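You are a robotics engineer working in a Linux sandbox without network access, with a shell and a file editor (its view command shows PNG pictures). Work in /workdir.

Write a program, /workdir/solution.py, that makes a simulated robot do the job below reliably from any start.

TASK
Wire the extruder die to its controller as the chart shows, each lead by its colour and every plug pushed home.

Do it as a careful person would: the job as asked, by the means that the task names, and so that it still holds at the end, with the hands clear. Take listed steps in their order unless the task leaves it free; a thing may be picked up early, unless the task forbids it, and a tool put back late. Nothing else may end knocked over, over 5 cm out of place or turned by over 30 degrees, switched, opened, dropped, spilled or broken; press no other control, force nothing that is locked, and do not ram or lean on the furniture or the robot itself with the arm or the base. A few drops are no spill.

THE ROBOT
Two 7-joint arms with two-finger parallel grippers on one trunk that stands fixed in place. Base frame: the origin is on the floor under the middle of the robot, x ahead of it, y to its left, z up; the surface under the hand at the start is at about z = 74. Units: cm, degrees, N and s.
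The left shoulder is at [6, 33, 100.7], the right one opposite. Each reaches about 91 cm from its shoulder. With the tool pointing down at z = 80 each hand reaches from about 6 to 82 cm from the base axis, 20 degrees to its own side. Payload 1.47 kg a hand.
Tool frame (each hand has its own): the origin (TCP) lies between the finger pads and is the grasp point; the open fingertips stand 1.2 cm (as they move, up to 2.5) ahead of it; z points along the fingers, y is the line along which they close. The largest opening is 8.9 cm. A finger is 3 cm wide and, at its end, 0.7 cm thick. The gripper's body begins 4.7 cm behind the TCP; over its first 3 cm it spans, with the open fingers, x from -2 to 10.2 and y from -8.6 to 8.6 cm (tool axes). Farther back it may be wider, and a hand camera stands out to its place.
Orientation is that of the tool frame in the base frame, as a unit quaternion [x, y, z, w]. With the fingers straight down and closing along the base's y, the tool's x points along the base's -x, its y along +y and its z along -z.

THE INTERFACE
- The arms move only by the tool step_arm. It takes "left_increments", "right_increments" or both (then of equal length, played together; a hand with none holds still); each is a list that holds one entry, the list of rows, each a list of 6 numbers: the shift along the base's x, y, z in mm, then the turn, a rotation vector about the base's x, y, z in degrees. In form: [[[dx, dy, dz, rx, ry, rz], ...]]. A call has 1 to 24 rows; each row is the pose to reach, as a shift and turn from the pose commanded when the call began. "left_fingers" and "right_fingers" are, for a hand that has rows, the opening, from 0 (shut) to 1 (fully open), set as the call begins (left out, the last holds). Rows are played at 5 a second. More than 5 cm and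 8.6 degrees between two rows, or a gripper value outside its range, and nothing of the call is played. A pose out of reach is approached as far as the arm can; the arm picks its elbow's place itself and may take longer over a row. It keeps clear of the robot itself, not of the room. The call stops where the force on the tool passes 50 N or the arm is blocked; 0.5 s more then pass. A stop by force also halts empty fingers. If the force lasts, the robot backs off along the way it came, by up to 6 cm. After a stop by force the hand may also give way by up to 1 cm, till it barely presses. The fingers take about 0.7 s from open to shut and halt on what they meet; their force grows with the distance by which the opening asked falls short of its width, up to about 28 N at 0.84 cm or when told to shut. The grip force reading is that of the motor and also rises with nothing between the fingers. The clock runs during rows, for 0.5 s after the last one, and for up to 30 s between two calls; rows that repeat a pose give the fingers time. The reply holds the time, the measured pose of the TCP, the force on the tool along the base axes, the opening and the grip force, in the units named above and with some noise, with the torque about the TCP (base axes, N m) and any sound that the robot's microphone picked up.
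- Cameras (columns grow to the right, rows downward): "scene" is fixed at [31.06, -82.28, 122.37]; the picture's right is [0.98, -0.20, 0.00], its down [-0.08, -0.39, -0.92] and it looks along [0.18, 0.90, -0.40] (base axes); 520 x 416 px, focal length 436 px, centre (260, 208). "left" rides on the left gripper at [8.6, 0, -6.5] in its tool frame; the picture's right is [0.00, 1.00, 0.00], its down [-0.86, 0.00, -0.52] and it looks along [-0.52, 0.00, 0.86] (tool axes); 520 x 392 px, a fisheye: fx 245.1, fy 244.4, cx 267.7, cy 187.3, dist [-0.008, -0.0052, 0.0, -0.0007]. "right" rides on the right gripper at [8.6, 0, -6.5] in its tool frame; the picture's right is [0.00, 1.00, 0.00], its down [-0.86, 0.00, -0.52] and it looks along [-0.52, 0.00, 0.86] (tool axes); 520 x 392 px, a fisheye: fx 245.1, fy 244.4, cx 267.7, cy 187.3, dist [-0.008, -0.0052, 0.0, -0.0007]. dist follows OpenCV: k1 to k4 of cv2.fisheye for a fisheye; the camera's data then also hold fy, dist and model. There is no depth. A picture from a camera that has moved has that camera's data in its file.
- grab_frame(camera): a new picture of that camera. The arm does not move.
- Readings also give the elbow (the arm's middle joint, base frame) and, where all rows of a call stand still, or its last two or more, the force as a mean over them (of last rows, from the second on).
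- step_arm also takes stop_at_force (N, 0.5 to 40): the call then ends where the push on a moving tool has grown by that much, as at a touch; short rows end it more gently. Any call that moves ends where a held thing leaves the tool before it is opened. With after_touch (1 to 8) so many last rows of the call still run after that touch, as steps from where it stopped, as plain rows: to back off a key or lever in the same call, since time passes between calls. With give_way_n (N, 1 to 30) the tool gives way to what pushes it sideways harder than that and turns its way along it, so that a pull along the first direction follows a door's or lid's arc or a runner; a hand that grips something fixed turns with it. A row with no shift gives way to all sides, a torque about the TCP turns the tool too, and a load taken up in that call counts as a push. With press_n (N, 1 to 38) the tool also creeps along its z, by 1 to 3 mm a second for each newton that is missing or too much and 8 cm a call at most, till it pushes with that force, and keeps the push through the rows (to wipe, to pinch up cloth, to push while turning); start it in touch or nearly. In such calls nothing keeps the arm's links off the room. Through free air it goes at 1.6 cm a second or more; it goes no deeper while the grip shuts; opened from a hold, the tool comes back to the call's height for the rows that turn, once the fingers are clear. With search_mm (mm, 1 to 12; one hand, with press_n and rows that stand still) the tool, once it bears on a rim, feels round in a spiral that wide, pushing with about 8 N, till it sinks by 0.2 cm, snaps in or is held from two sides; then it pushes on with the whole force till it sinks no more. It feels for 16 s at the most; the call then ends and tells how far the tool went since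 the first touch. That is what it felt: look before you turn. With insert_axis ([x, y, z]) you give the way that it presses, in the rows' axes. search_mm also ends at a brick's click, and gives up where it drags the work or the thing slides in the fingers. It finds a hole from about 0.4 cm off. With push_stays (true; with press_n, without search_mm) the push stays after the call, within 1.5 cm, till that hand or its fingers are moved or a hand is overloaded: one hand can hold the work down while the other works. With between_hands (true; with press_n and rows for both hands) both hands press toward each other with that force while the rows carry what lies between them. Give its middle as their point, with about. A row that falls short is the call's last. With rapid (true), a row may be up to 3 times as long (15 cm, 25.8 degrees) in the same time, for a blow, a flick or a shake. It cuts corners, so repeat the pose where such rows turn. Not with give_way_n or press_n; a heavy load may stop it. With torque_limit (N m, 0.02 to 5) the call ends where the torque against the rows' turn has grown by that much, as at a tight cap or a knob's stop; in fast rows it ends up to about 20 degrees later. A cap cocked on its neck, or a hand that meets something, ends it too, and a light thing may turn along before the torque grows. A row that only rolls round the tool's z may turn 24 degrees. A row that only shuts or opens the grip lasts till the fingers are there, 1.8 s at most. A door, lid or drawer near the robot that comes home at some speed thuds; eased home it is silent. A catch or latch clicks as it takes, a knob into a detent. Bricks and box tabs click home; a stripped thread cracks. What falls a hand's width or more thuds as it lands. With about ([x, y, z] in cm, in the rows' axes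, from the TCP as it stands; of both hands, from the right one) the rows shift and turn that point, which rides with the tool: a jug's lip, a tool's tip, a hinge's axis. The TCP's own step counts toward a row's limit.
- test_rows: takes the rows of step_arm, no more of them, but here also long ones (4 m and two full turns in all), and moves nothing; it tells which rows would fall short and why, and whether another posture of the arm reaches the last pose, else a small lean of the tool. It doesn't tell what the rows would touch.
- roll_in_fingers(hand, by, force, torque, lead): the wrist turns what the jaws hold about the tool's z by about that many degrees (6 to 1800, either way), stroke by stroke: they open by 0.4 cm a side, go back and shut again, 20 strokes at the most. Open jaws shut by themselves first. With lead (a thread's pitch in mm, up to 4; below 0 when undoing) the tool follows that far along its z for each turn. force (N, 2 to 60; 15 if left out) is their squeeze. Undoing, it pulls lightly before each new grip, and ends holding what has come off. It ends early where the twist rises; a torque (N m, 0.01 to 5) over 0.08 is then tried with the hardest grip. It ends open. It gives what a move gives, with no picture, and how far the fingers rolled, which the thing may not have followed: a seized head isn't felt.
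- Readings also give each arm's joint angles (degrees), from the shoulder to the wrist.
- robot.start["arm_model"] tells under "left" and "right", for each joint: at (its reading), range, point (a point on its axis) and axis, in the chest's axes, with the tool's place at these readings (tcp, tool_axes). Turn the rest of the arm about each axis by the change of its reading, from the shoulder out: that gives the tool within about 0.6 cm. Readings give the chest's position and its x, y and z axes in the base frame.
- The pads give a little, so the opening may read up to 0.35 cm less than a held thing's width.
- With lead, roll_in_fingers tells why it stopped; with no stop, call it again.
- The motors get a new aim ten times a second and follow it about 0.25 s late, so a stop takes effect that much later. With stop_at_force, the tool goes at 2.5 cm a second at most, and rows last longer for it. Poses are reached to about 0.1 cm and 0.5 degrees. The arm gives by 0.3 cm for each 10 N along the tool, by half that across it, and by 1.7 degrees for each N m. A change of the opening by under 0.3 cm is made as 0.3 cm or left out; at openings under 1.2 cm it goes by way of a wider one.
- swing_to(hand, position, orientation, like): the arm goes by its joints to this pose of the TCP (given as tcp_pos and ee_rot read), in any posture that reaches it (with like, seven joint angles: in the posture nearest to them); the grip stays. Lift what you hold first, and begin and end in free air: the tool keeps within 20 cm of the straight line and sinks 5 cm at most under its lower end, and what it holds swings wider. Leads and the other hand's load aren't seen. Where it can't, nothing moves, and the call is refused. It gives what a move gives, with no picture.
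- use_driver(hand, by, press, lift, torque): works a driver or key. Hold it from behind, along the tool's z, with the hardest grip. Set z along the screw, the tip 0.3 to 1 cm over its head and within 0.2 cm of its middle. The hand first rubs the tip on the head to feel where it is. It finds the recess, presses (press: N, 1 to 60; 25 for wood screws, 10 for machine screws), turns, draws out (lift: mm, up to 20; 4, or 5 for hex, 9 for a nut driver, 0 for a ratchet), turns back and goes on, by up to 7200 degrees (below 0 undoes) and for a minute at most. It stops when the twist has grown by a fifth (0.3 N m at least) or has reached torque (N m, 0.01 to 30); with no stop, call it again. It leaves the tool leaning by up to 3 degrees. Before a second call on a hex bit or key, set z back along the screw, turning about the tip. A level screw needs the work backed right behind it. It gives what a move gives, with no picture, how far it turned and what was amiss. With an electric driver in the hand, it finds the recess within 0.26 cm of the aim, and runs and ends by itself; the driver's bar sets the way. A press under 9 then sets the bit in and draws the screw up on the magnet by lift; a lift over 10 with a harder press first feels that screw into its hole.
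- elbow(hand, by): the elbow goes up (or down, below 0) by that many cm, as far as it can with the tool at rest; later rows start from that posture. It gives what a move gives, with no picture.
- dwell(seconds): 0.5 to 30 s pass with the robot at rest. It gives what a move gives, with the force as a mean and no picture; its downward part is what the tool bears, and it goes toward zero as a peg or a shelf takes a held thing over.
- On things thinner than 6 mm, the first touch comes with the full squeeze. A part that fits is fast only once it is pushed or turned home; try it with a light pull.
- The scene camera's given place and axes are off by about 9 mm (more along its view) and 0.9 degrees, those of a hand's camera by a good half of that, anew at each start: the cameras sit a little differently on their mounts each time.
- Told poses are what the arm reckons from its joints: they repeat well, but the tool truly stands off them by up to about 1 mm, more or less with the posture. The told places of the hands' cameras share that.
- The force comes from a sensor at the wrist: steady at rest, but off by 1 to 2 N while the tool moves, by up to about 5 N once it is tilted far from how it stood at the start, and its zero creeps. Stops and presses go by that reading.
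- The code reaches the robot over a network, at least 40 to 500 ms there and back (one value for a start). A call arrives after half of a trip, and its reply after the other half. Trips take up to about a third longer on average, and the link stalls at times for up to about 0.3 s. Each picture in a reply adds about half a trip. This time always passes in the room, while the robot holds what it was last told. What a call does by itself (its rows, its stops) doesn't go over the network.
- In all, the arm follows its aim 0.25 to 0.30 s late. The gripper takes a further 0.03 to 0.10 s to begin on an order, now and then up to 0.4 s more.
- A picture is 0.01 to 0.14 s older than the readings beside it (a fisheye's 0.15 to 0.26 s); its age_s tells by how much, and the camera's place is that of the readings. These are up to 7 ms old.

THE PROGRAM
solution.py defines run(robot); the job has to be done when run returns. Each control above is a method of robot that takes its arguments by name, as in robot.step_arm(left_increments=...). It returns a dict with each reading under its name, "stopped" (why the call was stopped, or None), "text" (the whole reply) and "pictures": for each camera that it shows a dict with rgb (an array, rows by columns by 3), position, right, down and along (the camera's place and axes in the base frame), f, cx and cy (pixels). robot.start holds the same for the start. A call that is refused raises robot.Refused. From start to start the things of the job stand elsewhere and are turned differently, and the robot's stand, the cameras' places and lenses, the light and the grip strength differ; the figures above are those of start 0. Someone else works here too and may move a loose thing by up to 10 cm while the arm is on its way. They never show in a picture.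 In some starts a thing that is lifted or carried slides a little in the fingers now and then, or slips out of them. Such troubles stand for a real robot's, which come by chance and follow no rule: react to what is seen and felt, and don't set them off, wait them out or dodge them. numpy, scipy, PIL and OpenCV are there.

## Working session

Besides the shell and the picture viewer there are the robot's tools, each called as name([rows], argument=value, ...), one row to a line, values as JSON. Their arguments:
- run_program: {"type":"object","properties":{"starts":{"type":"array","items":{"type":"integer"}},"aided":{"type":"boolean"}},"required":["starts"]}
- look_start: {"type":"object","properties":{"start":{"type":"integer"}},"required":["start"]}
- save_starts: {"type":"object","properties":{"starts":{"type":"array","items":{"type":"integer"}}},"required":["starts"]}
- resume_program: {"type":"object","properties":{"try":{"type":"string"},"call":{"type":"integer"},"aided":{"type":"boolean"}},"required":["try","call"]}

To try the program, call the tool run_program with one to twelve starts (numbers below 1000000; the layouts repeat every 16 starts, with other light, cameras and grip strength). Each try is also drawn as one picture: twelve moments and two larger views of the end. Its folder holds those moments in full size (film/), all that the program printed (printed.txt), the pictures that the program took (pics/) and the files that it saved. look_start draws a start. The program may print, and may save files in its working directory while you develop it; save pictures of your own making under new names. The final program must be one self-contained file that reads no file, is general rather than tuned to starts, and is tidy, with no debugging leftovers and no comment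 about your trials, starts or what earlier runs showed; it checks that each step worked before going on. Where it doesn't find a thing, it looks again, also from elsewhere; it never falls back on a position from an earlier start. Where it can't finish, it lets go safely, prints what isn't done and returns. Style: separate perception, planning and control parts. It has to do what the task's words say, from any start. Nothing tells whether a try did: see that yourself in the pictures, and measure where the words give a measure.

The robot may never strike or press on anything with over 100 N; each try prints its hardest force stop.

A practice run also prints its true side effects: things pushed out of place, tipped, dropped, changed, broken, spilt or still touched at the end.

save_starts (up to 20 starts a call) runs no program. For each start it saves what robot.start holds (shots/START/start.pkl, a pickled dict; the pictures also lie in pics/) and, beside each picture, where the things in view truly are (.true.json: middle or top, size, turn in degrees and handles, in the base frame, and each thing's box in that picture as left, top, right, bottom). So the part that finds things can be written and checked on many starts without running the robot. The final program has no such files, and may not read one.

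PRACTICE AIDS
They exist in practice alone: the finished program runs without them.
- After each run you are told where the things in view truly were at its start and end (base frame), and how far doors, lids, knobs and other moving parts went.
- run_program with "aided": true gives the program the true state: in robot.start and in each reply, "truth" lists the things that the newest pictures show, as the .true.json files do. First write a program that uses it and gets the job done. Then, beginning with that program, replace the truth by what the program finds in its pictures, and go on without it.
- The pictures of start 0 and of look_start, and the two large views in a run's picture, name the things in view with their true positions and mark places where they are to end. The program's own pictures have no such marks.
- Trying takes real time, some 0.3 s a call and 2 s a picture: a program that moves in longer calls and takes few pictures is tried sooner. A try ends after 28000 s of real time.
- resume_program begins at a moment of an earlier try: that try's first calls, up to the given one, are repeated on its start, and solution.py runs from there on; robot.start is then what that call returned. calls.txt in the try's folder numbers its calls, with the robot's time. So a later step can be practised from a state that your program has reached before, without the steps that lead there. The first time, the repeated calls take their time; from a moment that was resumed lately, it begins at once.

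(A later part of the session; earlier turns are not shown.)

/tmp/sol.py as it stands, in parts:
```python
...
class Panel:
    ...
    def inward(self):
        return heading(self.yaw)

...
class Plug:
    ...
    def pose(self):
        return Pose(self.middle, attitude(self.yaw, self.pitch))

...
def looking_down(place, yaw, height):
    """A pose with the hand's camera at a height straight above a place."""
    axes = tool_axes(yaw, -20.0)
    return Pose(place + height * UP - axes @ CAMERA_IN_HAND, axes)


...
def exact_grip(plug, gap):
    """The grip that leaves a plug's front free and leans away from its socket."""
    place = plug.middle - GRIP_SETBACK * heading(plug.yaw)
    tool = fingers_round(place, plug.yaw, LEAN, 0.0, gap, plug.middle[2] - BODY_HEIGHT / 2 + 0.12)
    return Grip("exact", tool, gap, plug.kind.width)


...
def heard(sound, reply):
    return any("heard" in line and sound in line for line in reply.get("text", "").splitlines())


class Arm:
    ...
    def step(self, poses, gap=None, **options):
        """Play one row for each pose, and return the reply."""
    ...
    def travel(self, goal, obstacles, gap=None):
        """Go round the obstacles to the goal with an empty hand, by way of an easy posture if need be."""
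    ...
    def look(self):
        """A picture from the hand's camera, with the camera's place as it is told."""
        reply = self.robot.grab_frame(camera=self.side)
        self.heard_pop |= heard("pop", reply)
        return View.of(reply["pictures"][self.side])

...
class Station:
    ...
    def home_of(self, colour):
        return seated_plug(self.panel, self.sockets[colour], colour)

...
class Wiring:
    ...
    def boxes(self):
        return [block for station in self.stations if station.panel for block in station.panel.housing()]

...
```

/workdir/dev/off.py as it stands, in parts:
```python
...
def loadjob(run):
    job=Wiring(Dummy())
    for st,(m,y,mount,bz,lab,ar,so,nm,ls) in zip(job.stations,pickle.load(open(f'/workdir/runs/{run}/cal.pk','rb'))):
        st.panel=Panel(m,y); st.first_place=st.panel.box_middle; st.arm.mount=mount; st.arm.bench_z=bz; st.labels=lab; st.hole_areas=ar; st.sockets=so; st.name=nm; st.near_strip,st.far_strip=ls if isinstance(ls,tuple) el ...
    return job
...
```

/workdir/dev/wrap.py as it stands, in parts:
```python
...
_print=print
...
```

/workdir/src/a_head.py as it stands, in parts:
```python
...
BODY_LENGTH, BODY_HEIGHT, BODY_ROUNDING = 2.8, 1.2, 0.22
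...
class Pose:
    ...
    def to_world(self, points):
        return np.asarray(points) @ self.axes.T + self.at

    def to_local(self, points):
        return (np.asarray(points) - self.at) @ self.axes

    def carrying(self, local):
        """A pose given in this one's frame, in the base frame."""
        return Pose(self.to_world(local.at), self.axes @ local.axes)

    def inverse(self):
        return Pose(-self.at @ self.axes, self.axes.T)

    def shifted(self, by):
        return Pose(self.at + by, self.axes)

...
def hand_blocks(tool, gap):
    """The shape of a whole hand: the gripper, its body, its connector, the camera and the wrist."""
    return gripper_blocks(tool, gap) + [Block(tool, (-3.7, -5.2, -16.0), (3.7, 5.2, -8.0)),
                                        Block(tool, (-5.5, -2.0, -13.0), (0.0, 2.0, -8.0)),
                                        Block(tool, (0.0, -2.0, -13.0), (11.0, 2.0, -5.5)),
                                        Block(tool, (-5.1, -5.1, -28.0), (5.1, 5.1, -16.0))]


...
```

```bash
cd /workdir; cat src/f_arm.py src/a_head.py
```

```text
# ----------------------------------------------------------------------------
# Control: one arm
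# ----------------------------------------------------------------------------
class Setback(Exception):
    """A step didn't have the effect that it should have."""


def heard(sound, reply):
    return any("heard" in line and sound in line for line in reply.get("text", "").splitlines())


class Arm:
    FAST, CARRYING, CAREFUL = 4.0, 2.0, 0.3     # cm for each row
    SHOULDER_Y = 33.0
    # The two sets of joint angles that hold the elbow out to the side, where no two joints are in line.
    EASY_POSTURES = ([95, -35, -70, 100, -25, 100, -150], [-85, 35, 110, 100, -25, 100, -150])

    def __init__(self, robot, side):
        self.robot, self.side = robot, side
        self.outward = 1 if side == "left" else -1
        self.mount = np.zeros(6)
        self.bench_z = BENCH_Z
        self.held = None            # the pose in the hand of the plug that it holds
        self.pull_limit = {}        # options that keep it from tugging at other leads with that plug
        self.heard_pop = False
        self._read(robot.start)

    def _read(self, reply):
        self.pose = Pose(np.array(reply[self.side + "_tcp_pos"], float),
                         Rotation.from_quat(reply[self.side + "_ee_rot"]).as_matrix())
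        self.gap = reply[self.side + "_finger_gap"]
        self.joints = reply[self.side + "_joint angles"]
        self.elbow_out = reply[self.side + "_elbow"][1] * self.outward - self.SHOULDER_Y
        self.force = np.array(reply[self.side + "_contact_force"], float)
        self.heard_pop |= heard("pop", reply)

    def step(self, poses, gap=None, **options):
        """Play one row for each pose, and return the reply."""
        rows = [[*map(float, 10 * (pose.at - self.pose.at)), *map(float, self.pose.turn_to(pose))] for pose in poses]
        options[self.side + "_increments"] = [rows]
        if gap is not None:
            options[self.side + "_fingers"] = float(min(1.0, gap / OPEN_GAP))
        try:
            reply = self.robot.step_arm(**options)
        except self.robot.Refused as refusal:
            raise Setback(f"a move was refused: {refusal}") from refusal
        self._read(reply)
        return reply

    def follow(self, waypoints, stride, gap=None, **options):
        """Go through the waypoints; returns why the move was stopped, or None."""
        legs = list(waypoints)
        while legs:
            poses = []
            while legs and len(poses) < 20:
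                leg = poses_along([poses[-1] if poses else self.pose, legs[0]], stride)
                if len(poses) + len(leg) <= 20:
                    legs.pop(0)
                poses += leg[:20 - len(poses)]
            stopped = self.step(poses + poses[-1:], gap, **options)["stopped"]
            if stopped:
                return stopped
            if distance(self.pose.at, poses[-1].at) > 1.5 or np.linalg.norm(self.pose.turn_to(poses[-1])) > 12:
                return "it fell short"
        return None

    def go(self, waypoints, stride=FAST, gap=None):
        stopped = self.follow(waypoints, stride, gap)
        if stopped:
            raise Setback(f"the {self.side} hand was stopped on its way: {stopped}")

    def travel(self, goal, obstacles, gap=None):
        """Go round the obstacles to the goal with an empty hand, by way of an easy posture if need be."""
        def way_to(pose):
            return route(self.pose, pose, max(self.gap, gap or 0.0), obstacles, self.outward)

        wrist_is_flipped = self.joints[5] < -10.0
        if wrist_is_flipped or self.follow(way_to(goal), self.FAST, gap):
            free_air = Pose(np.array([36.0, 26.0 * self.outward, BENCH_Z + 34.0]), tool_axes(0.0))
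            self.follow(way_to(Pose(free_air.at - 8.0 * UP, tool_axes(0.0, 15.0))), self.FAST)
            self.swing(free_air)
            self.go(way_to(goal), self.FAST, gap)

    def swing(self, goal):
        """Go to the goal in an easy posture, through free air; returns whether that could be done."""
        for posture in sorted(self.EASY_POSTURES, key=lambda posture: distance(posture, self.joints)):
            try:
                self._read(self.robot.swing_to(hand=self.side, position=goal.at.tolist(), like=posture,
                                               orientation=Rotation.from_matrix(goal.axes).as_quat().tolist()))
                return True
            except self.robot.Refused:
                continue
        return False

    def ease(self):
        """With the hand in free air, take the elbow out and the shoulder from its limits if need be."""
        if self.elbow_out < 8.0 or max(abs(self.joints[0]), abs(self.joints[2])) > 145.0:
            self.swing(self.pose)

    def feel_toward(self, goal, force, stride=CAREFUL):
        """Go slowly to the goal or till a touch; returns how far short of it the hand is."""
        self.follow([goal], stride, stop_at_force=force)
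        return distance(self.pose.at, goal.at)

    def set_fingers(self, gap):
        self.step([self.pose] * 4, gap)

    def pinch(self, width):
        """Shut the fingers by small steps, which can't snatch at a cable, till they hold something.

        Tilted fingers sink as far as the lower one rises on its way to the given width.
        """
        asked, sink = self.gap, (self.gap - width) / 2 * abs(self.pose.axes[2, 1])
        while asked > 0.0 and self.gap < asked + 0.55:
            asked = max(0.0, asked - 0.42)
            self.step([self.pose.shifted(-sink * UP)] * 2, asked)
            sink = 0.0

    def look(self):
        """A picture from the hand's camera, with the camera's place as it is told."""
        reply = self.robot.grab_frame(camera=self.side)
        self.heard_pop |= heard("pop", reply)
        return View.of(reply["pictures"][self.side])

    def fingertip_height(self):
        return lowest_point(self.pose, self.gap)


"""Wire the extruder die to its controller as the chart shows.

Units are cm and degrees in the robot's base frame. The file has four parts:
geometry, perception (pictures in, places out), planning (places in, poses out)
and control (the only part that talks to the robot).
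"""
import contextlib
import functools
import itertools
from dataclasses import dataclass, field, replace

import cv2
import numpy as np
from scipy import ndimage
from scipy.optimize import least_squares, minimize
from scipy.spatial import cKDTree
from scipy.spatial.transform import Rotation

# ----------------------------------------------------------------------------
# Sizes of the equipment
# ----------------------------------------------------------------------------
BENCH_Z = 74.0              # rough; each hand feels for the true height
SOCKET_HEIGHT = 4.9         # above the bench
SOCKET_PITCH = 4.0
SOCKETS = 5
BOX_WIDTH, BOX_DEPTH, BOX_HEIGHT = 23.0, 13.0, 14.4
TOP_HEIGHT, TOP_SETBACK = 24.0, 2.2     # the die's barrel and sensor
LEAD_LENGTH = 52.0

BODY_LENGTH, BODY_HEIGHT, BODY_ROUNDING = 2.8, 1.2, 0.22
RELIEF_LENGTH, RELIEF_RADII = 1.05, (0.39, 0.27)
CABLE_RADIUS = 0.22
CATCH_DEPTH = 0.37          # a plug meets its socket's catch this far short of home


@dataclass(frozen=True)
class PlugType:
    width: float            # of the body
    pin: float              # length of the metal part
    hole: float             # area of its socket's mouth
    flat: bool              # it fits only with its broad side up


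BARREL = PlugType(1.3, 0.95, 0.33, False)
JACK = PlugType(1.3, 1.4, 0.16, False)
BLADE = PlugType(1.6, 0.9, 0.73, True)
PLUG_TYPES = {"red": BARREL, "black": BARREL, "green": JACK, "yellow": JACK, "blue": BLADE}
COLOURS = tuple(PLUG_TYPES)

# ----------------------------------------------------------------------------
# Geometry
# ----------------------------------------------------------------------------
UP = np.array([0.0, 0.0, 1.0])


def distance(first, second):
    return np.linalg.norm(np.subtract(first, second), axis=-1)


def heading(yaw):
    return np.array([np.cos(np.radians(yaw)), np.sin(np.radians(yaw)), 0.0])


def yaw_of(direction):
    return np.degrees(np.arctan2(direction[1], direction[0]))


def wrap(angle):
    return (angle + 180.0) % 360.0 - 180.0


def attitude(yaw, pitch=0.0, roll=0.0):
    """Axes with x along the heading and raised by pitch, then rolled about x."""
    return Rotation.from_euler("ZYX", [yaw, -pitch, roll], degrees=True).as_matrix()


def tool_axes(yaw, lean=0.0, roll=0.0):
    """Fingers down and the camera at the back; lean swings the fingertips ahead."""
    return attitude(yaw, 0.0, roll) @ attitude(0.0, lean) @ np.diag([-1.0, 1.0, -1.0])


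@dataclass(frozen=True)
class Pose:
    at: np.ndarray
    axes: np.ndarray

    def to_world(self, points):
        return np.asarray(points) @ self.axes.T + self.at

    def to_local(self, points):
        return (np.asarray(points) - self.at) @ self.axes

    def carrying(self, local):
        """A pose given in this one's frame, in the base frame."""
        return Pose(self.to_world(local.at), self.axes @ local.axes)

    def inverse(self):
        return Pose(-self.at @ self.axes, self.axes.T)

    def shifted(self, by):
        return Pose(self.at + by, self.axes)

    def turn_to(self, other):
        return Rotation.from_matrix(other.axes @ self.axes.T).as_rotvec(degrees=True)

    def toward(self, other, share):
        turn = Rotation.from_rotvec(self.turn_to(other) * share, degrees=True).as_matrix()
        return Pose(self.at + (other.at - self.at) * share, turn @ self.axes)


def poses_along(waypoints, stride, turn=8.0):
    """Poses from the first waypoint (left out) through the others, in steps of limited size."""
    poses = []
    for start, end in zip(waypoints, waypoints[1:]):
        count = 1 + int(max(distance(start.at, end.at) / stride, np.linalg.norm(start.turn_to(end)) / turn))
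        poses += [start.toward(end, k / count) for k in range(1, count + 1)]
    return poses


def grid(us, vs):
    return np.meshgrid(np.asarray(us, float), np.asarray(vs, float))


def steps(low, high, step):
    return np.arange(low, high + step / 2, step)


@dataclass(frozen=True)
class View:
    """A hand camera's picture, with the camera's pose (axes: right, down, along)."""
    rgb: np.ndarray
    pose: Pose
    focal: np.ndarray
    centre: np.ndarray
    dist: np.ndarray

    @staticmethod
    def of(picture):
        axes = np.array([picture["right"], picture["down"], picture["along"]], float).T
        return View(np.asarray(picture["rgb"], np.float32),
                    Pose(np.array(picture["position"], float), axes),
                    np.array([picture["f"], picture["fy"]], float),
                    np.array([picture["cx"], picture["cy"]], float),
                    np.array(picture["dist"], float))

    def remounted(self, mount):
        """The view with the camera shifted and turned by mount, in its own axes."""
        turn = Rotation.from_rotvec(mount[3:], degrees=True).as_matrix()
        return replace(self, pose=Pose(self.pose.to_world(mount[:3]), self.pose.axes @ turn))

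    def _stretch(self, angle):
        return 1 + sum(k * angle ** (2 * i + 2) for i, k in enumerate(self.dist))

    def project(self, points):
        local = self.pose.to_local(points)
        off_axis = np.hypot(local[..., 0], local[..., 1]) + 1e-9
        angle = np.minimum(np.arctan2(off_axis, local[..., 2]), 1.5)
        scale = angle * self._stretch(angle) / off_axis
        return local[..., :2] * scale[..., None] * self.focal + self.centre

    def rays(self, pixels):
        flat = (np.asarray(pixels, float) - self.centre) / self.focal
        radius = np.hypot(flat[..., 0], flat[..., 1]) + 1e-9
        angle = radius
        for _ in range(4):
            angle = radius / self._stretch(angle)
        local = np.concatenate([flat * (np.sin(angle) / radius)[..., None],
                                np.cos(angle)[..., None]], axis=-1)
        return local @ self.pose.axes.T

    def on_level(self, pixels, z):
        """Where the pixels' rays meet the level plane at height z."""
        rays = self.rays(pixels)
        reach = (z - self.pose.at[2]) / np.minimum(rays[..., 2:], -1e-3)
        return self.pose.at + rays * reach

    def sample(self, image, points, outside=0.0):
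        """The values of an image of this view at a 2-D array of world points."""
        pixels = self.project(points).astype(np.float32)
        return cv2.remap(image, pixels[..., 0], pixels[..., 1], cv2.INTER_LINEAR,
                         borderValue=(outside,) * 4)

    def grey(self):
        return self.rgb.mean(axis=2)


def blur(image, sigma):
    return cv2.GaussianBlur(np.asarray(image, np.float32), (0, 0), sigma)


def disc(radius):
    return cv2.getStructuringElement(cv2.MORPH_ELLIPSE, (2 * radius + 1,) * 2)


def ramp(values, zero, one):
    return np.clip((values - zero) / (one - zero), 0.0, 1.0)


def inside_by(outline, pixels):
    """How far the pixels lie inside the convex hull of the outline's points."""
    hull = outline[cv2.convexHull(outline.astype(np.float32), returnPoints=False)[:, 0]]
    normals = (np.roll(hull, -1, axis=0) - hull)[:, ::-1] * [-1, 1]
    normals /= np.linalg.norm(normals, axis=1, keepdims=True) + 1e-9
    return (pixels @ normals.T - (hull * normals).sum(axis=1)).min(axis=-1)


@dataclass(frozen=True)
class Block:
    """A box with its sides along the axes of a pose."""
    pose: Pose
    low: tuple
    high: tuple

    def corners(self, margin=0.0):
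        spans = zip(np.subtract(self.low, margin), np.add(self.high, margin))
        return self.pose.to_world(np.array(list(itertools.product(*spans))))

    def surface(self, spacing):
        ticks = [np.linspace(a, b, 2 + int((b - a) / spacing)) for a, b in zip(self.low, self.high)]
        points = np.stack(np.meshgrid(*ticks), axis=-1).reshape(-1, 3)
        return self.pose.to_world(points[((points == self.low) | (points == self.high)).any(axis=1)])

    def distance(self, points):
        """From the surface, below 0 inside."""
        local = self.pose.to_local(points)
        beyond = np.maximum(self.low - local, local - self.high)
        return np.linalg.norm(np.maximum(beyond, 0), axis=-1) + np.minimum(beyond.max(axis=-1), 0)


def fingertip_reach(gap):
    """How far the fingertips, which swing on links, stand ahead of the TCP."""
    return np.sqrt(5.5 ** 2 - (gap / 2 - 0.89) ** 2) - 3.0


def fingertips(tool, gap):
    tip = fingertip_reach(gap)
    return [Block(tool, (-1.5, side, tip - 1.4), (1.5, side + 0.72, tip)) for side in (gap / 2, -gap / 2 - 0.72)]


def gripper_blocks(tool, gap):
    """The shape of the fingers, of the knuckles that they swing on and of the gripper's front."""
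    tip, half, knuckle = fingertip_reach(gap), gap / 2, 5.45 + 0.36 * gap
    blocks = fingertips(tool, gap)
    for depth, outer, back, front in ((1.5, half + 1.3, tip - 3.2, tip - 1.4), (1.6, half + 1.8, tip - 4.5, tip - 3.2),
                                      (1.6, knuckle - 1.4, -4.2, tip - 4.5), (1.8, knuckle, -7.5, -4.2)):
        blocks += [Block(tool, (-depth, low, back), (depth, high, front))
                   for low, high in ((half, outer), (-outer, -half))]
    return blocks + [Block(tool, (-2.4, -5.2, -8.0), (2.4, 5.2, -4.7))]


def hand_blocks(tool, gap):
    """The shape of a whole hand: the gripper, its body, its connector, the camera and the wrist."""
    return gripper_blocks(tool, gap) + [Block(tool, (-3.7, -5.2, -16.0), (3.7, 5.2, -8.0)),
                                        Block(tool, (-5.5, -2.0, -13.0), (0.0, 2.0, -8.0)),
                                        Block(tool, (0.0, -2.0, -13.0), (11.0, 2.0, -5.5)),
                                        Block(tool, (-5.1, -5.1, -28.0), (5.1, 5.1, -16.0))]


def lowest_point(tool, gap):
    return min(tip.corners()[:, 2].min() for tip in fingertips(tool, gap))
```

```bash
cd /workdir; cat src/c_plug.py; cat dev/wrap.py dev/exp.sh dev/mk.sh dev/ed.py dev/sum.sh
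```

```text
# ----------------------------------------------------------------------------
# Perception: leads and plugs
# ----------------------------------------------------------------------------
TINTS = {"red": (0.70, 0.26, 0.25), "green": (0.23, 0.45, 0.28),
         "yellow": (0.89, 0.76, 0.29), "blue": (0.23, 0.35, 0.53)}


@dataclass(frozen=True)
class Plug:
    """A plug by the middle of its body and the way its pin points."""
    colour: str
    middle: np.ndarray
    yaw: float
    pitch: float = 0.0

    @property
    def kind(self):
        return PLUG_TYPES[self.colour]

    @property
    def pose(self):
        return Pose(self.middle, attitude(self.yaw, self.pitch))

    def is_same(self, other):
        return other.colour == self.colour and distance(other.middle, self.middle) < 2.5

    def block(self):
        half = np.array([BODY_LENGTH, self.kind.width, BODY_HEIGHT]) / 2
        return Block(self.pose, tuple(-half - [RELIEF_LENGTH / 2, 0, 0]), tuple(half + [self.kind.pin / 2, 0, 0]))

    def body(self):
        half = np.array([BODY_LENGTH, self.kind.width, BODY_HEIGHT]) / 2
        signs = np.array(list(itertools.product((-1, 1), repeat=3)))
        return self.pose.to_world(np.concatenate(
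            [signs * (half - BODY_ROUNDING * inset) for inset in 0.8 * (1 - np.eye(3))]))

    def relief(self):
        ring = np.array([heading(angle) for angle in range(0, 360, 45)])[:, [2, 0, 1]]
        ends = (-BODY_LENGTH / 2, -BODY_LENGTH / 2 - RELIEF_LENGTH)
        return self.pose.to_world(np.concatenate(
            [ring * radius + [end, 0, 0] for end, radius in zip(ends, RELIEF_RADII)]))


def colour_shares(view):
    """Images that are 1 where the view shows each lead's colour, and one for pale grey."""
    rgb = blur(view.rgb, 0.7) + 4.0
    grey = rgb.mean(axis=2)
    ratios = rgb / grey[..., None]
    for cast in (0.35, 0.12):
        neutral = (np.abs(ratios - 1).max(axis=2) < cast) & (grey > 60) & (rgb.max(axis=2) < 250)
        if neutral.any():
            ratios = ratios / np.median(ratios[neutral], axis=0)
    chroma = ratios / ratios.mean(axis=2, keepdims=True) - 1
    saturation = np.linalg.norm(chroma, axis=2) + 1e-6
    surround = blur(cv2.morphologyEx(grey, cv2.MORPH_CLOSE, np.ones((45, 45))), 5.0)
    lightness = grey / surround
    shares = {}
    for colour, tint in TINTS.items():
        pure = np.array(tint) / np.mean(tint) - 1
        amount = chroma @ pure / (pure @ pure)
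        likeness = amount * np.linalg.norm(pure) / saturation
        shares[colour] = ramp(amount, 0.15, 0.65) * ramp(likeness, 0.78, 0.9) * ramp(grey, 12, 20)
    shares["black"] = ramp(lightness, 0.6, 0.3) * ramp(saturation, 0.3, 0.17)
    pale = (saturation < 0.15) & (lightness > 0.55) & (grey > 0.33 * np.percentile(grey, 85))
    return {colour: share.astype(np.float32) for colour, share in shares.items()}, pale.astype(np.uint8)


def colour_strands(view, width):
    """Images that are 1 where a line of each lead's colour, narrower than width, lies on a paler ground.

    A thin cable is told by the light that it takes from the ground, which holds however blurred it is.
    """
    rgb = blur(view.rgb, 0.9) + 4.0
    taken = 1 - rgb / blur(cv2.morphologyEx(rgb, cv2.MORPH_CLOSE, disc(width // 2)), 2.0)
    strength = ramp(taken.max(axis=2), 0.1, 0.25)
    spectra = 1 - np.array([TINTS.get(colour, (0.0, 0.0, 0.0)) for colour in COLOURS])
    nearest = (blur(taken, 1.0) @ (spectra / np.linalg.norm(spectra, axis=1, keepdims=True)).T).argmax(axis=2)
    return {colour: strength * (nearest == k) for k, colour in enumerate(COLOURS)}


class Sight:
    """A view sorted into lead colours and bare bench, but for what the given blocks cover.

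    Its shares keep to the outlines of the plugs; its leads also hold the faintest cables.
    """

    def __init__(self, view, covers):
        self.view = view
        covered = np.zeros(view.rgb.shape[:2], np.uint8)
        for block in covers:
            points = block.surface(2.0)
            points = points[view.pose.to_local(points)[:, 2] > 1.0]
            if len(points):
                cv2.fillConvexPoly(covered, cv2.convexHull(view.project(points).astype(np.int32)), 1)
        shares, pale = colour_shares(view)
        plug_size = int(np.clip(2.0 * view.focal[0] / (view.pose.at[2] - BENCH_Z), 8, 28))
        pale = cv2.morphologyEx(pale, cv2.MORPH_OPEN, disc(1))
        bench = cv2.morphologyEx(np.pad(pale, 30), cv2.MORPH_CLOSE, disc(plug_size))[30:-30, 30:-30]
        self.open = (cv2.dilate(covered, disc(3)) == 0).astype(np.float32)
        self.bench = self.open * bench
        self.bare = self.open * pale
        self.shares = {colour: share * self.open for colour, share in shares.items()}
        self.leads = {colour: np.maximum(strand * self.open, self.shares[colour])
                      for colour, strand in colour_strands(view, 2 * plug_size // 3).items()}

    def others(self, colour):
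        return np.max([share for name, share in self.shares.items() if name != colour], axis=0)

    def lead_at(self, colour, points):
        return self.view.sample(self.leads[colour], points)


def plug_silhouette(view, plug, pixels, swell=0.0):
    depth = np.maximum(*(inside_by(view.project(part), pixels) for part in (plug.body(), plug.relief())))
    return 0.5 + 0.5 * np.tanh((depth + swell) / 1.3)


def plug_window(sight, plug):
    """The pixels round a plug, its colour's share of them and how far each can be trusted."""
    view = sight.view
    outline = view.project(Block(plug.pose, (-1.3, -0.8, -0.3), (1.6, 0.8, 0.3)).corners(0.75))
    low = np.clip(outline.min(axis=0), 0, None).astype(int)
    high = np.minimum(outline.max(axis=0), np.array(view.rgb.shape[1::-1]) - 1).astype(int)
    pixels = np.stack(grid(range(low[0], high[0] + 1), range(low[1], high[1] + 1)), axis=-1).reshape(-1, 2)
    pixels = pixels[inside_by(outline, pixels) > 0]
    at = tuple(pixels.astype(int).T[::-1])
    crossed = blur(sight.others(plug.colour), 0.8)[at] * (0.5 if plug.colour == "black" else 1.0)
    return pixels, sight.shares[plug.colour][at], sight.open[at] * (1 - crossed)


def fit_plug(sights, plug, slack=(1.0, 1.0, 0.01, 20.0, 0.1)):
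    """Fit a plug's outline to the sights; slack is the doubt in x, y, z, yaw and pitch.

    Returns the plug and how well it matches, from 0 to 1.
    """
    def unpack(x):
        change = x[:5] * slack
        return Plug(plug.colour, plug.middle + change[:3], wrap(plug.yaw + change[3]), plug.pitch + change[4])

    def errors(x, windows):
        return np.concatenate([(plug_silhouette(sight.view, unpack(x), pixels, x[5]) - share) * trust
                               for sight, (pixels, share, trust) in zip(sights, windows)] + [x * 0.7])

    x = np.zeros(6)
    for _ in range(2):
        windows = [plug_window(sight, unpack(x)) for sight in sights]
        x = least_squares(lambda y: errors(y - 1, windows), x + 1, diff_step=1e-3, max_nfev=12, xtol=1e-3).x - 1
    matches = []
    for sight, (pixels, share, trust) in zip(sights, windows):
        model = plug_silhouette(sight.view, unpack(x), pixels, np.clip(x[5], -1, 1))
        whole = cv2.contourArea(cv2.convexHull(sight.view.project(unpack(x).body()).astype(np.float32)))
        union = (np.maximum(model, share) * trust).sum()
        matches.append((np.minimum(model, share) * trust).sum() / max(union, 0.8 * whole))
    return unpack(x), min(matches)


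def cable_behind(sight, plug):
    """How surely a cable of the plug's colour leaves its back."""
    bend, back = grid(steps(-0.16, 0.16, 0.02), steps(0.0, 2.4, 0.2))
    path = np.stack([-BODY_LENGTH / 2 - 0.5 - back, bend * back ** 2, -0.1 * back], axis=-1)
    return sight.lead_at(plug.colour, plug.pose.to_world(path)).mean(axis=0).max()


def thick_spots(sight, colour, level):
    """Places on a level where the colour is thicker than a cable and smaller than a hand."""
    cell = 0.15
    eye = sight.view.pose.at
    reach = min(1.2 * (eye[2] - level), 48.0)
    x, y = grid(eye[0] + steps(-reach, reach, cell), eye[1] + steps(-reach, reach, cell))
    points = np.stack([x, y, np.full_like(x, level)], axis=-1)
    share = sight.view.sample(sight.shares[colour] * sight.bench, points)
    thick = blur(share, 0.45 / cell)
    peaks = (thick == cv2.dilate(thick, np.ones((15, 15)))) & (thick > 0.52)
    bare, visible = (cv2.blur(sight.view.sample(image, points), (45, 45)) for image in (sight.bare, sight.open))
    peaks &= (bare > 0.55 * visible) & (np.hypot(x - eye[0], y - eye[1]) < reach)
    return points[peaks][np.argsort(-thick[peaks])][:8]


def plug_at(sight, colour, spot):
    """The plug that best explains a thick spot, and how well it matches."""
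    along, across = grid(steps(-2.2, 2.2, 0.2), steps(-1.1, 1.1, 0.2))
    template = np.where((np.abs(along) < BODY_LENGTH / 2) & (np.abs(across) < 0.65), 1.0, -0.7)
    flat = np.stack([along, across, np.zeros_like(along)], axis=-1)
    guesses = [Plug(colour, spot + shift * heading(yaw), yaw) for yaw in range(0, 180, 15) for shift in (-0.6, 0, 0.6)]
    share = sight.shares[colour]
    guess = max(guesses, key=lambda plug: (sight.view.sample(share, plug.pose.to_world(flat)) * template).sum())
    fits = [fit_plug([sight], replace(guess, yaw=guess.yaw + turn)) for turn in (0, 180)]
    return max(fits, key=lambda fit: fit[1] + 0.3 * cable_behind(sight, fit[0]))


def find_plugs(sight, bench_z):
    """The plugs that lie on the bench, as (plug, match), best first."""
    found = [plug_at(sight, colour, spot) for colour in COLOURS
             for spot in thick_spots(sight, colour, bench_z + BODY_HEIGHT / 2)]
    plugs = []
    for plug, match in sorted(found, key=lambda entry: -entry[1]):
        is_new = not any(plug.is_same(other) for other, _ in plugs)
        if match > 0.55 and is_new and cable_behind(sight, plug) > 0.3:
            plugs.append((plug, match))
    return plugs


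def trace_cable(sight, plug, bench_z, length=30.0, stride=0.5):
    """Poses on the cable behind a plug, each with its x along the cable toward the plug."""
    at, yaw = plug.pose.to_world([-BODY_LENGTH / 2 - RELIEF_LENGTH, 0, 0]), plug.yaw
    at[2] = bench_z + CABLE_RADIUS + 0.1
    trace = []
    for _ in range(int(length / stride)):
        turns = steps(-24, 24, 3)
        ahead = at - np.array([heading(yaw + turn) for turn in turns])[:, None] * steps(0.3, 1.5, 0.2)[:, None]
        support = blur(sight.lead_at(plug.colour, ahead).mean(axis=1)[None], 1.5)[0]
        if support.max() < 0.2:
            break
        yaw += turns[support.argmax()]
        at = at - stride * heading(yaw)
        trace.append(Pose(at, attitude(yaw)))
    return trace



def standing_out(sight, home):
    """How far a plug stands out of its place in a socket, or None if it isn't seen there."""
    guesses = [replace(home, middle=home.pose.to_world([-out, 0.0, 0.0])) for out in (0.0, 0.8)]
    plug, match = max((fit_plug([sight], guess, (0.5, 0.5, 0.01, 3.0, 0.1)) for guess in guesses), key=lambda fit: fit[1])
    return -home.pose.to_local(plug.middle)[0] if match > 0.45 else None




# ======================= DEV WRAPPER (not in the final file) =======================
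import pickle as _pk, traceback as _tb, time as _time
_LOG=open('log.txt','w',buffering=1)
_print=print
def log(*a): _print(*a,file=_LOG)
def print(*a):
    log('>>>',*a)
    if not str(a[0]).startswith('Trying'): _print(*[str(x)[:60] for x in a])
np.set_printoptions(precision=2,suppress=True,linewidth=200)
class _Proxy:
    def __init__(s,r): s.r=r; s.start=r.start; s.Refused=r.Refused; s.n=0; s.npic=0; s.truth=[]; s.clock=0
    def __getattr__(s,name):
        f=getattr(s.r,name)
        def g(**k):
            R=f(**k); s.n+=1; s.clock=R.get('clock',s.clock)
            if R.get('truth'): s.truth=R['truth']
            if name=='grab_frame':
                s.npic+=1; c=k['camera']; p=dict(R['pictures'][c]); nm=f'v{s.n:03d}{c[0]}'
                cv2.imwrite(nm+'.png',p.pop('rgb')[...,::-1]); _pk.dump((p,R.get('truth')),open(nm+'.pk','wb')); s.lastpic=nm
                log(f'{s.n:3d} PIC {nm}')
            elif name=='step_arm':
                for h in ('left','right'):
                    if h+'_increments' in k:
                        Q=Rotation.from_quat(R[h+'_ee_rot']).as_matrix()
                        extra=[l.split('): ')[-1][:70] for l in R['text'].split('\n') if not l.startswith(('left','right','chest','clock','stops so far'))]
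                        o={a:b for a,b in k.items() if a in('stop_at_force','press_n','search_mm',h+'_fingers')}
                        log(f"{s.n:3d} t{R['clock']:.0f} {h[0]} n{len(k[h+'_increments'][0])}",' '.join(f'{a.split("_")[0 if "fing" not in a else 1][:4]}={b:.2g}' for a,b in o.items()),np.array(R[h+'_tcp_pos']),'y%.0f l%.1f'%(wrap(yaw_of(Q[:,1])-90),np.degrees(np.arcsin(-Q[2,0]))),'F'+','.join('%.0f'%j for j in R[h+'_contact_force']),'g',R[h+'_finger_gap'],'J'+','.join('%.0f'%j for j in R[h+'_joint angles']),*[e[:40] for e in extra])
            else: log(f'{s.n:3d}',name,k.get('hand'),R.get('stopped'),R.get(str(k.get('hand'))+'_joint angles'))
            return R
        return g
def _spy(cls,name,show):
    f=getattr(cls,name)
    def g(self,*a,**k):
        r=f(self,*a,**k)
        try: show(self,r,*a)
        except Exception: log(_tb.format_exc())
        return r
    setattr(cls,name,g)
def _P(p): return f'{p.colour} {p.middle} y{p.yaw:.0f} p{p.pitch:.0f}'
def _G(g): return g and f'{g.kind} gap{g.gap:.1f} w{g.width:.2f} c{g.cost:.2f} y{wrap(tool_yaw(g.tool)):.0f} roll{np.degrees(np.arcsin(g.tool.axes[2,1])):.0f} {g.tool.at}'
def _T(p):
    ts=[t for t in _R.truth if t['name']==p.colour+' plug']
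    if not ts: return ''
    t=min(ts,key=lambda t:distance(t['centre'],p.middle)); y=t['yaw']+90
    m=np.array(t['centre'])+heading(y)*(1-p.kind.pin)/2
    return f'err {(p.middle-m)@attitude(p.yaw)} dy{wrap(p.yaw-y):.0f}'
_spy(Wiring,'next_choice',lambda s,r:r and log('=== NEXT',(r.station.name,_P(r.plug),_G(r.grip),_T(r.plug)),'MAKEWAY'*r.makes_way))
_spy(Wiring,'look_closely',lambda s,r,*a:log('--- CLOSE',_P(r[0]),_G(r[1]),_T(r[0])))
_spy(Wiring,'loose_plugs',lambda s,r:log('    loose',' | '.join(f'{p.colour[:3]} {p.middle[0]:.0f},{p.middle[1]:.0f},{p.yaw:.0f}' for p,_ in sorted(r,key=lambda e:e[0].colour))))
_spy(Wiring,'feel_bench',lambda s,r,st:log('--- BENCH',st.arm.bench_z))
_spy(Wiring,'measure_panel',lambda s,r,st:log('--- PANEL',st.panel,st.arm.mount,np.array(st.hole_areas)))
_spy(Wiring,'read_wiring',lambda s,r:(log('--- CHART',[(t.name,t.sockets) for t in s.stations]),_pk.dump([(t.panel.middle,t.panel.yaw,t.arm.mount,t.arm.bench_z,t.labels,t.hole_areas,t.sockets,t.name,(t.near_strip,t.far_strip)) for t in s.stations],open('cal.pk','wb'))))
_ms=match_sockets
def match_sockets(*a):
    r=_ms(*a); log('    reading %.2f %.2f'%(r.merit,r.lead)); return r
_ph=Wiring.push_home
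def _push(self,st,colour):
    r=_ph(self,st,colour); p=st.arm.pose.carrying(st.arm.held); h=st.home_of(colour).pose
    log('--- PUSH',st.name,colour,bool(r),'off',h.to_local(p.at),'turn',h.turn_to(p)@h.axes); return r
Wiring.push_home=_push
def _spyf(name,show):
    f=globals()[name]
    def g(*a,**k):
        r=f(*a,**k); show(r,*a); return r
    globals()[name]=g
_spyf('track_panel',lambda r,v,p,s:log('    track %.2f'%r[1],r[0].middle-p.middle,'%.1f'%(r[0].yaw-p.yaw)))
_spyf('standing_out',lambda r,s,h:log('--- OUT',h.colour,r and round(r,2)))
_spy(Arm,'pinch',lambda s,r,w:log('--- PINCH',s.gap,w))
_spyf('choose_laying',lambda r,ps,h,*a:log('--- LAY',[p is r for p in ps].index(True),'to',r.to_world(h.at),'yaw %.0f'%wrap(tool_yaw(r))))
_spy(Station,'is_in_place',lambda s,r:r or log('>>>','Trying NOTINPLACE',s.name))
_spy(Wiring,'begin_anew',lambda s,r:log('>>>','ANEW'))
MOST_ATTEMPTS=30
_run=run
def run(robot):
    global _R
    _R=_Proxy(robot); t=_time.time()
    try: _run(_R)
    except Exception: log(_tb.format_exc()); _print(_tb.format_exc()[-400:])
    log('END real %.0f s, clock %.0f, calls %d, pics %d'%(_time.time()-t,_R.clock,_R.n,_R.npic))
#!/bin/sh
# dev/exp.sh file : solution = src + wrap + helpers + file (defines exp(job,robot))
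cd /workdir; cat src/*.py dev/wrap.py > solution.py
cat >> solution.py <<'EOT'
def loadjob(robot,run):
    job=Wiring(robot)
    for st,(m,y,mount,bz,lab,ar,so,nm,ls) in zip(job.stations,_pk.load(open(f'/workdir/runs/{run}/cal.pk','rb'))):
        st.panel=Panel(m,y); st.first_place=st.panel.box_middle; st.arm.mount=mount; st.arm.bench_z=bz; st.labels=lab; st.hole_areas=ar; st.sockets=so; st.name=nm; st.near_strip,st.far_strip=ls if isinstance(ls,tuple) else (ls,ls)
    return job
def _run(robot): exp(robot)
EOT
cat $1 >> solution.py; python3 -m py_compile solution.py && echo built exp
#!/bin/sh
cd /workdir; cat src/*.py dev/wrap.py > solution.py; python3 -m py_compile solution.py && echo built dev
def sub(path, old, new):
    path='/workdir/src/'+[p for p in __import__('os').listdir('/workdir/src') if p.startswith(path)][0]
    s=open(path).read()
    assert s.count(old)==1, (path, old, s.count(old))
    open(path,'w').write(s.replace(old,new))
#!/bin/sh
# compact summary of a run's log
for d in "$@"; do echo "## $d"; python3 - "$d" <<'EOT'
import sys,re
L=open(f'/workdir/runs/{sys.argv[1]}/log.txt').read().split('\n'); out=''; call=''; outs=[]
for l in L:
    m=re.match(r'\s*(\d+) ',l)
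    if m: call=m.group(1)
    if l.startswith('=== NEXT'):
        m=re.match(r"=== NEXT \('(\w)\w+', '(\w+) \[(.*?)\] y(\S+)",l)
        out+=f'\n{call} '+(f'{m.group(1)} {m.group(2)[:3]} '+','.join('%.0f'%float(x) for x in m.group(3).split()[:2])+f' y{m.group(4)}' if m else 'None')+' WAY'*('MAKEWAY' in l)
    elif l.startswith('--- CLOSE'):
        m=re.search(r'(\w+) gap(\S+) w(\S+) c(\S+) y(\S+) roll(\S+)',l)
        if m.group(1)!='exact': out+=f' {m.group(1)}(c{m.group(4)} r{m.group(6)})'
    elif l.startswith('--- PUSH'):
        m=re.search(r'(True|False) off \[(.*?)\]',l); out+=(' OK ' if m.group(1)=='True' else ' FAIL ')+(','.join('%.2f'%float(x) for x in m.group(2).split()) if m.group(1)!='True' or max(abs(float(x)) for x in m.group(2).split())>0.2 else '')
    elif l.startswith('--- LAY'): out+=' lay'+','.join('%.0f'%float(x) for x in re.search(r'to \[(.*?)\]',l).group(1).split()[:2])
    elif l.startswith('--- OUT'): out+=f' [{l.split()[2][:3]} {l.split()[3]}]'
    elif l.startswith('>>>'): out+=f' <{call} '+l[4:110].replace('Trying again: ','')+'>'
    elif l.startswith('    track'):
        v=[float(x) for x in re.findall(r'-?\d+\.?\d*',l)]
        if v[0]<0.75 or max(abs(v[1]),abs(v[2]))>0.25 or abs(v[4])>1.2: out+=f' TRACK{v[0]},{v[1]},{v[2]},{v[4]}'
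    elif l.startswith(('END','Traceback','  File')) or 'Error' in l: out+='\n'+l
    if 'heard' in l and 'snap' not in l: out+=f' {call}:'+l[l.index('heard'):][:20]
    if 'passed its limit' in l and m: out+=f' {call}:HARDSTOP'
    if 'swing_to' in l: out+=f' {call}:swing'
    if m and 'pres=' in l and 'sank' not in l: out+=' (nosink)'
print(out.strip())
EOT
done
```

```bash
cd /workdir; ls runs | tail -30; for r in 019_start109 022_start125; do echo "## $r"; grep -n -B7 -- '--- PUSH controller red' runs/$r/log.txt | cut -c1-230; done
```

```text
015_start57
015_start68
015_start70
016_start101
016_start103
016_start104
016_start96
016_start97
016_start98
017_start101
017_start106
017_start107
017_start108
017_start96
017_start98
018_start108
019_start109
019_start110
019_start111
019_start117
019_start121
019_start124
020_start109
021_start109
022_start114
022_start115
022_start116
022_start119
022_start125
022_start133
## 019_start109
216-172 t343 r n19  [60.68  1.07 81.16] y-11 l14.1 F0,0,0 g 1.31 J27,38,8,94,-23,41,-119
217-173 t346 r n8 stop=5 [62.67  0.66 81.3 ] y-11 l13.8 F0,-0,-0 g 1.31 J26,40,9,89,-22,43,-121
218-174 t351 r n3 pres=9 sear=5 [63.36  0.51 81.31] y-10 l12.8 F-1,-0,0 g 1.28 J25,42,10,86,-22,45,-123 the right tool went since the first touc it sank and bears again, or is held from
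219-175 t354 r n8  [63.41  0.54 81.32] y-11 l12.4 F-7,-1,2 g 1.31 J25,42,10,85,-21,46,-124
220-176 t356 r n8  [63.48  0.56 81.32] y-11 l12.2 F-14,-3,4 g 1.31 J25,42,10,85,-21,47,-124
221-177 t359 r n12 stop=3 [63.45  0.52 81.29] y-10 l12.7 F-2,1,-0 g 1.31 J25,42,10,86,-22,45,-124
222-178 t360 r n12 stop=3 [63.44  0.52 81.28] y-10 l12.8 F-1,0,-0 g 1.31 J25,42,10,86,-22,45,-123 the force on the tool changed by as much
223:--- PUSH controller red True off [-0.5   0.02  0.07] turn [-0.08  0.87  0.76]
--
521-399 t818 r n4  [60.7   1.14 81.1 ] y-11 l13.8 F0,-1,-0 g 1.31 J-9,58,62,89,-69,64,-98
522-400 t820 r n8 stop=5 [62.62  0.62 81.2 ] y-11 l14.2 F0,-1,-0 g 1.31 J-8,59,61,85,-69,64,-100
523-401 t838 r n3 pres=9 sear=5 [63.53  0.57 81.23] y-11 l12.8 F-8,0,-10 g 1.28 J-5,59,58,82,-66,65,-104 the right tool went since the first touc
524-402 t840 r n8  [63.84  0.68 81.29] y-11 l12.9 F-8,2,-10 g 1.31 J-5,59,58,81,-65,65,-104
525-403 t842 r n8  [64.11  0.76 81.35] y-11 l12.9 F-7,5,-10 g 1.31 J-5,60,58,80,-65,64,-105
526-404 t844 r n12 stop=3 [64.1   0.76 81.34] y-11 l13.1 F-0,0,-0 g 1.31 J-5,59,58,81,-65,64,-104 the force on the tool changed by as much
527-405 t845 r n12 stop=3 [64.09  0.76 81.34] y-11 l13.2 F-0,-0,0 g 1.31 J-5,59,58,81,-65,64,-104 the force on the tool changed by as much
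528:--- PUSH controller red True off [0.13 0.39 0.15] turn [0.13 0.78 0.35]
## 022_start125
268-211 t441 r n20  [60.7   1.14 81.2 ] y-12 l14.3 F0,0,0 g 1.33 J-9,58,62,90,-70,64,-97
269-212 t444 r n8 stop=5 [62.71  0.74 81.23] y-12 l13.9 F-0,1,-0 g 1.33 J-8,59,61,85,-69,64,-100
270-213 t450 r n3 pres=9 sear=5 [63.27  0.63 81.42] y-11 l12.7 F-0,1,0 g 1.29 J-7,60,60,82,-67,66,-104 the right tool went since the first touc it sank and bears again, or is held from
271-214 t452 r n8  [63.3   0.67 81.45] y-11 l12.2 F-9,-2,2 g 1.33 J-6,60,60,82,-66,66,-104
272-215 t454 r n8  [63.33  0.68 81.47] y-11 l11.9 F-14,-2,4 g 1.33 J-6,60,60,81,-66,66,-105
273-216 t458 r n11 stop=3 [63.29  0.66 81.44] y-11 l12.6 F-3,0,0 g 1.33 J-6,60,60,82,-66,65,-104
274-217 t460 r n11 stop=3 [62.85  0.7  81.44] y-11 l12.7 F0,0,-0 g 1.33 J-7,59,60,84,-66,65,-103
275:--- PUSH controller red False off [-1.15 -0.04  0.21] turn [-0.32  1.28  0.92]
--
331-261 t551 r n19  [60.73  1.21 81.2 ] y-12 l14.1 F0,0,-0 g 1.29 J1,48,44,90,-54,54,-102
332-262 t553 r n8 stop=5 [62.7   0.81 81.05] y-11 l14.0 F-0,0,-0 g 1.29 J2,50,44,86,-54,55,-106
333-263 t571 r n3 pres=9 sear=5 [63.45  0.64 81.58] y-11 l13.1 F-5,3,-5 g 1.33 J3,51,43,83,-51,57,-109 the right tool went since the first touc
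334-264 t573 r n8  [63.48  0.64 81.59] y-11 l12.7 F-11,3,-2 g 1.33 J3,51,43,82,-51,58,-109
335-265 t575 r n8  [63.58  0.69 81.57] y-11 l12.4 F-17,1,-1 g 1.33 J4,51,43,81,-50,58,-110
336-266 t577 r n11 stop=3 [63.56  0.67 81.57] y-11 l12.6 F-2,0,-2 g 1.33 J3,51,42,82,-51,58,-109 the force on the tool changed by as much
337-267 t579 r n11 stop=3 [63.44  0.69 81.63] y-11 l12.6 F-1,0,-0 g 1.33 J3,51,42,82,-51,58,-109 the force on the tool changed by as much
338:--- PUSH controller red True off [-0.55  0.03  0.49] turn [-1.03  1.32  0.68]
--
621---- CLOSE red [61.15  4.25 74.6 ] y-24 p-0 exact gap2.6 w1.30 c0.00 y-24 roll0 [60.15  4.7  76.89] 
622-490 t1085 r n14 fing=0.29 [59.8   4.88 78.38] y-25 l14.1 F0,0,0 g 2.55 J-2,67,65,81,-77,73,-81
623-491 t1087 r n7 stop=4 [60.11  4.69 76.95] y-25 l14.1 F0,-0,0 g 2.55 J-1,68,64,80,-78,72,-81
624-492 t1089 r n4 fing=0 [60.21  4.66 76.96] y-24 l14.2 F1,-0,1 g 1.29 J-2,68,64,80,-78,71,-82
625-493 t1091 r n10  [60.77  1.13 81.24] y-11 l13.8 F0,0,0 g 1.29 J-11,63,69,88,-76,70,-96
626-494 t1094 r n8 stop=5 [62.73  0.84 81.25] y-12 l14.3 F0,0,0 g 1.29 J-10,65,69,84,-77,71,-98
627-495 t1111 r n3 pres=9 sear=5 [63.48  0.69 81.74] y-11 l12.9 F-7,0,-11 g 1.33 J-8,64,66,81,-73,71,-102 the right tool went since the first touc
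628:--- PUSH controller red False off [-0.57  0.03  0.46] turn [-1.11  1.28  0.01]
```

```bash
cd /workdir; ls runs/019_start109 | head -80 | tr '\n' ' '; sed -n 195,232p runs/019_start109/log.txt | cut -c1-200; grep -- '--- PANEL' runs/019_start109/log.txt | cut -c1-200; cat dev/x_spike.py
```

```text
cal.pk calls.txt film film.png log.txt pics printed.txt solution.py v003l.pk v003l.png v005r.pk v005r.png v007l.pk v007l.png v015l.pk v015l.png v017l.pk v017l.png v019l.pk v019l.png v021l.pk v021l.png v023l.pk v023l.png v025l.pk v025l.png v027l.pk v027l.png v030r.pk v030r.png v038r.pk v038r.png v040r.pk v040r.png v042r.pk v042r.png v044r.pk v044r.png v046r.pk v046r.png v048r.pk v048r.png v051r.pk v051r.png v054r.pk v054r.png v057l.pk v057l.png v060r.pk v060r.png v062l.pk v062l.png v072l.pk v072l.png v073r.pk v073r.png v075l.pk v075l.png v084l.pk v084l.png v085r.pk v085r.png v087r.pk v087r.png v093l.pk v093l.png v096r.pk v096r.png v098r.pk v098r.png v106l.pk v106l.png v109r.pk v109r.png v111r.pk v111r.png v121l.pk v121l.png v124r.pk v124r.png --- CLOSE red [ 54.74 -10.82  74.6 ] y-72 p0 body gap2.4 w1.30 c1.88 y-72 roll0 [ 54.74 -10.82  77.01] 
156 t310 r n7 fing=0.27 [ 54.78 -10.83  78.61] y-72 l-0.0 F1,-0,1 g 2.37 J39,28,-16,113,11,41,-91
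157 t312 r n7 stop=4 [ 54.78 -10.82  77.07] y-72 l-0.0 F1,-0,2 g 2.4 J38,30,-15,113,12,39,-91
158 t313 r n4 fing=0 [ 54.76 -10.82  77.05] y-72 l-0.0 F1,-0,1 g 1.31 J38,30,-15,113,12,39,-91
--- LAY 0 to [37.74  1.68 74.15] yaw -72
159 t318 r n19  [37.72  1.69 77.78] y-72 l-0.0 F0,-0,-0 g 1.31 J59,19,-12,128,7,34,-65
160 t319 r n5 stop=3 [37.77  1.68 77.04] y-72 l-0.0 F1,0,0 g 1.31 J59,20,-11,128,7,32,-65 the force on the tool changed by as much
161 t321 r n4 fing=0.26 [37.77  1.68 77.04] y-72 l-0.0 F1,0,0 g 2.32 J59,20,-11,128,7,32,-65
162 t323 r n7  [37.8   1.68 86.06] y-72 l-0.0 F0,0,0 g 2.27 J59,8,-12,126,2,46,-62
163 PIC v163l
164 t326 r n11 fing=1 [ 56.49 -12.97 106.98] y0 l-12.9 F0,0,0 g 8.88 J29,27,-15,63,11,103,-164
165 swing_to right None [29.1, 27.3, -14.9, 62.6, 10.6, 103.2, -163.5]
166 PIC v166r
    loose bla 54,-22,-86 | gre 42,28,105 | gre 50,-22,-96 | red 36,-0,-93 | yel 37,34,96 | yel 41,-18,-86
=== NEXT ('controller', 'red [36.47 -0.09 74.6 ] y-93 p0', 'body gap2.4 w1.30 c1.91 y-93 roll0 [36.47 -0.09 76.61]', '') 
167 t332 r n13 fing=0.33 [36.11 -5.99 85.1 ] y-93 l-20.0 F0,-0,0 g 2.88 J43,-7,-5,150,33,28,-77
168 PIC v168r
--- CLOSE red [36.59 -0.21 74.6 ] y-97 p0 exact gap2.6 w1.30 c0.00 y-97 roll0 [36.72  0.88 76.89] 
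169 t335 r n9 fing=0.29 [36.84  1.31 78.46] y-97 l14.1 F0,-0,-0 g 2.56 J50,23,1,118,-10,52,-25
170 t337 r n7 stop=4 [36.7   0.86 76.89] y-97 l14.1 F0,-0,0 g 2.56 J50,24,1,120,-11,49,-24
171 t339 r n4 fing=0 [36.71  0.85 76.89] y-97 l13.7 F0,-0,-0 g 1.31 J50,24,1,120,-10,49,-25
172 t343 r n19  [60.68  1.07 81.16] y-11 l14.1 F0,0,0 g 1.31 J27,38,8,94,-23,41,-119
173 t346 r n8 stop=5 [62.67  0.66 81.3 ] y-11 l13.8 F0,-0,-0 g 1.31 J26,40,9,89,-22,43,-121
174 t351 r n3 pres=9 sear=5 [63.36  0.51 81.31] y-10 l12.8 F-1,-0,0 g 1.28 J25,42,10,86,-22,45,-123 the right tool went since the first touc it sank and bears again, or is held from
175 t354 r n8  [63.41  0.54 81.32] y-11 l12.4 F-7,-1,2 g 1.31 J25,42,10,85,-21,46,-124
176 t356 r n8  [63.48  0.56 81.32] y-11 l12.2 F-14,-3,4 g 1.31 J25,42,10,85,-21,47,-124
177 t359 r n12 stop=3 [63.45  0.52 81.29] y-10 l12.7 F-2,1,-0 g 1.31 J25,42,10,86,-22,45,-124
178 t360 r n12 stop=3 [63.44  0.52 81.28] y-10 l12.8 F-1,0,-0 g 1.31 J25,42,10,86,-22,45,-123 the force on the tool changed by as much
--- PUSH controller red True off [-0.5   0.02  0.07] turn [-0.08  0.87  0.76]
179 t362 r n4 fing=0.26 [63.44  0.52 81.28] y-10 l12.8 F0,-0,0 g 2.27 J25,42,10,86,-22,45,-123
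180 t364 r n8  [61.53  0.91 90.06] y-10 l12.8 F1,-0,0 g 2.27 J24,32,12,87,-20,54,-125
181 PIC v181l
182 t366 r n7 fing=1 [ 56.48 -13.02 107.02] y-0 l-12.9 F-0,0,0 g 8.88 J8,28,18,63,-3,103,-156
183 swing_to right None [-19.9, 56.2, 93.8, 59.2, -51.0, 117.9, -130.5]
184 PIC v184r
    loose bla 54,-22,-86 | bla 34,20,151 | gre 42,28,124 | gre 50,-22,-97 | yel 37,34,96 | yel 41,-18,-86
=== NEXT ('die', 'green [42.12 27.58 74.53] y124 p0', 'body gap2.4 w1.30 c1.91 y124 roll0 [42.12 27.58 76.54]', '') 
185 t375 l n17 fing=0.33 [38.77 32.4  85.09] y124 l-19.9 F0,0,0 g 2.88 J-126,50,108,161,-47,40,-32
--- PANEL Panel(middle=array([65.27, 27.66, 78.83]), yaw=np.float64(-5.338420862019394)) [ 0.27 -0.29 -0.21  0.6   0.75 -1.07] [0.28 0.14 0.27 0.13 0.69]
--- PANEL Panel(middle=array([65.54, -3.99, 78.9 ]), yaw=np.float64(-11.180336782095909)) [-0.16  0.87 -0.42  0.12  0.54 -0.56] [0.3  0.3  0.15 0.17 0.72]
def exp(robot):
    job=loadjob(robot,'019_start109'); arm=job.stations[1].arm
    for g in (2.5,2.15,1.8,1.3):
        r=arm.step([arm.pose]*2,g); _print(g,arm.gap,arm.pose.at,arm.force,r['stopped'],r['right_finger_force'])
```

```bash
cd /workdir; sed -n 170,176p runs/019_start109/calls.txt | cut -c1-200; cat > dev/x_red.py <<'EOT'
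def exp(robot):
    job=loadjob(robot,'019_start109'); st=job.stations[1]; arm=st.arm
    home=st.home_of('red'); inward=st.panel.inward
    held=home.pose.inverse().carrying(exact_grip(home,1.3).tool).inverse()
    def show(tag,r=None):
        p=arm.pose.carrying(held)
        _print(tag,home.pose.to_local(p.at),(arm.force@home.pose.axes).round(1),arm.gap,np.round(r['right_moment'],2) if r else '', [l[-60:] for l in r['text'].split('\n') if 'heard' in l or 'touch' in l] if r else '')
    show('start')
    arm.look()
    tip = arm.pose.carrying(held).to_world([BODY_LENGTH / 2 + 0.95, 0.0, 0.0])
    r=arm.step([arm.pose] * 3, press_n=9.0, search_mm=5.0, insert_axis=inward.tolist(), about=(tip - arm.pose.at).tolist())
    show('search',r); arm.look()
    l=job.stations[0].arm
    l.travel(looking_down(home.middle+[-1,11,-4.9],90,22).shifted([0,0,0]),job.boxes()+hand_blocks(arm.pose,1.3),8.8)
    l.look()
    for k in range(7):
        r=arm.step([arm.pose.shifted(0.3*inward)]*3); show('push',r)
        if heard('snap',r) or -arm.force@inward>32: break
    l.look(); arm.look(); robot.grab_frame(camera='scene')
EOT
sh dev/exp.sh dev/x_red.py
```

```text
170 337.3 s step_arm
171 338.9 s step_arm
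172 343.4 s step_arm
173 345.6 s step_arm
174 351.3 s step_arm
175 353.5 s step_arm
176 355.7 s step_arm
built exp
```

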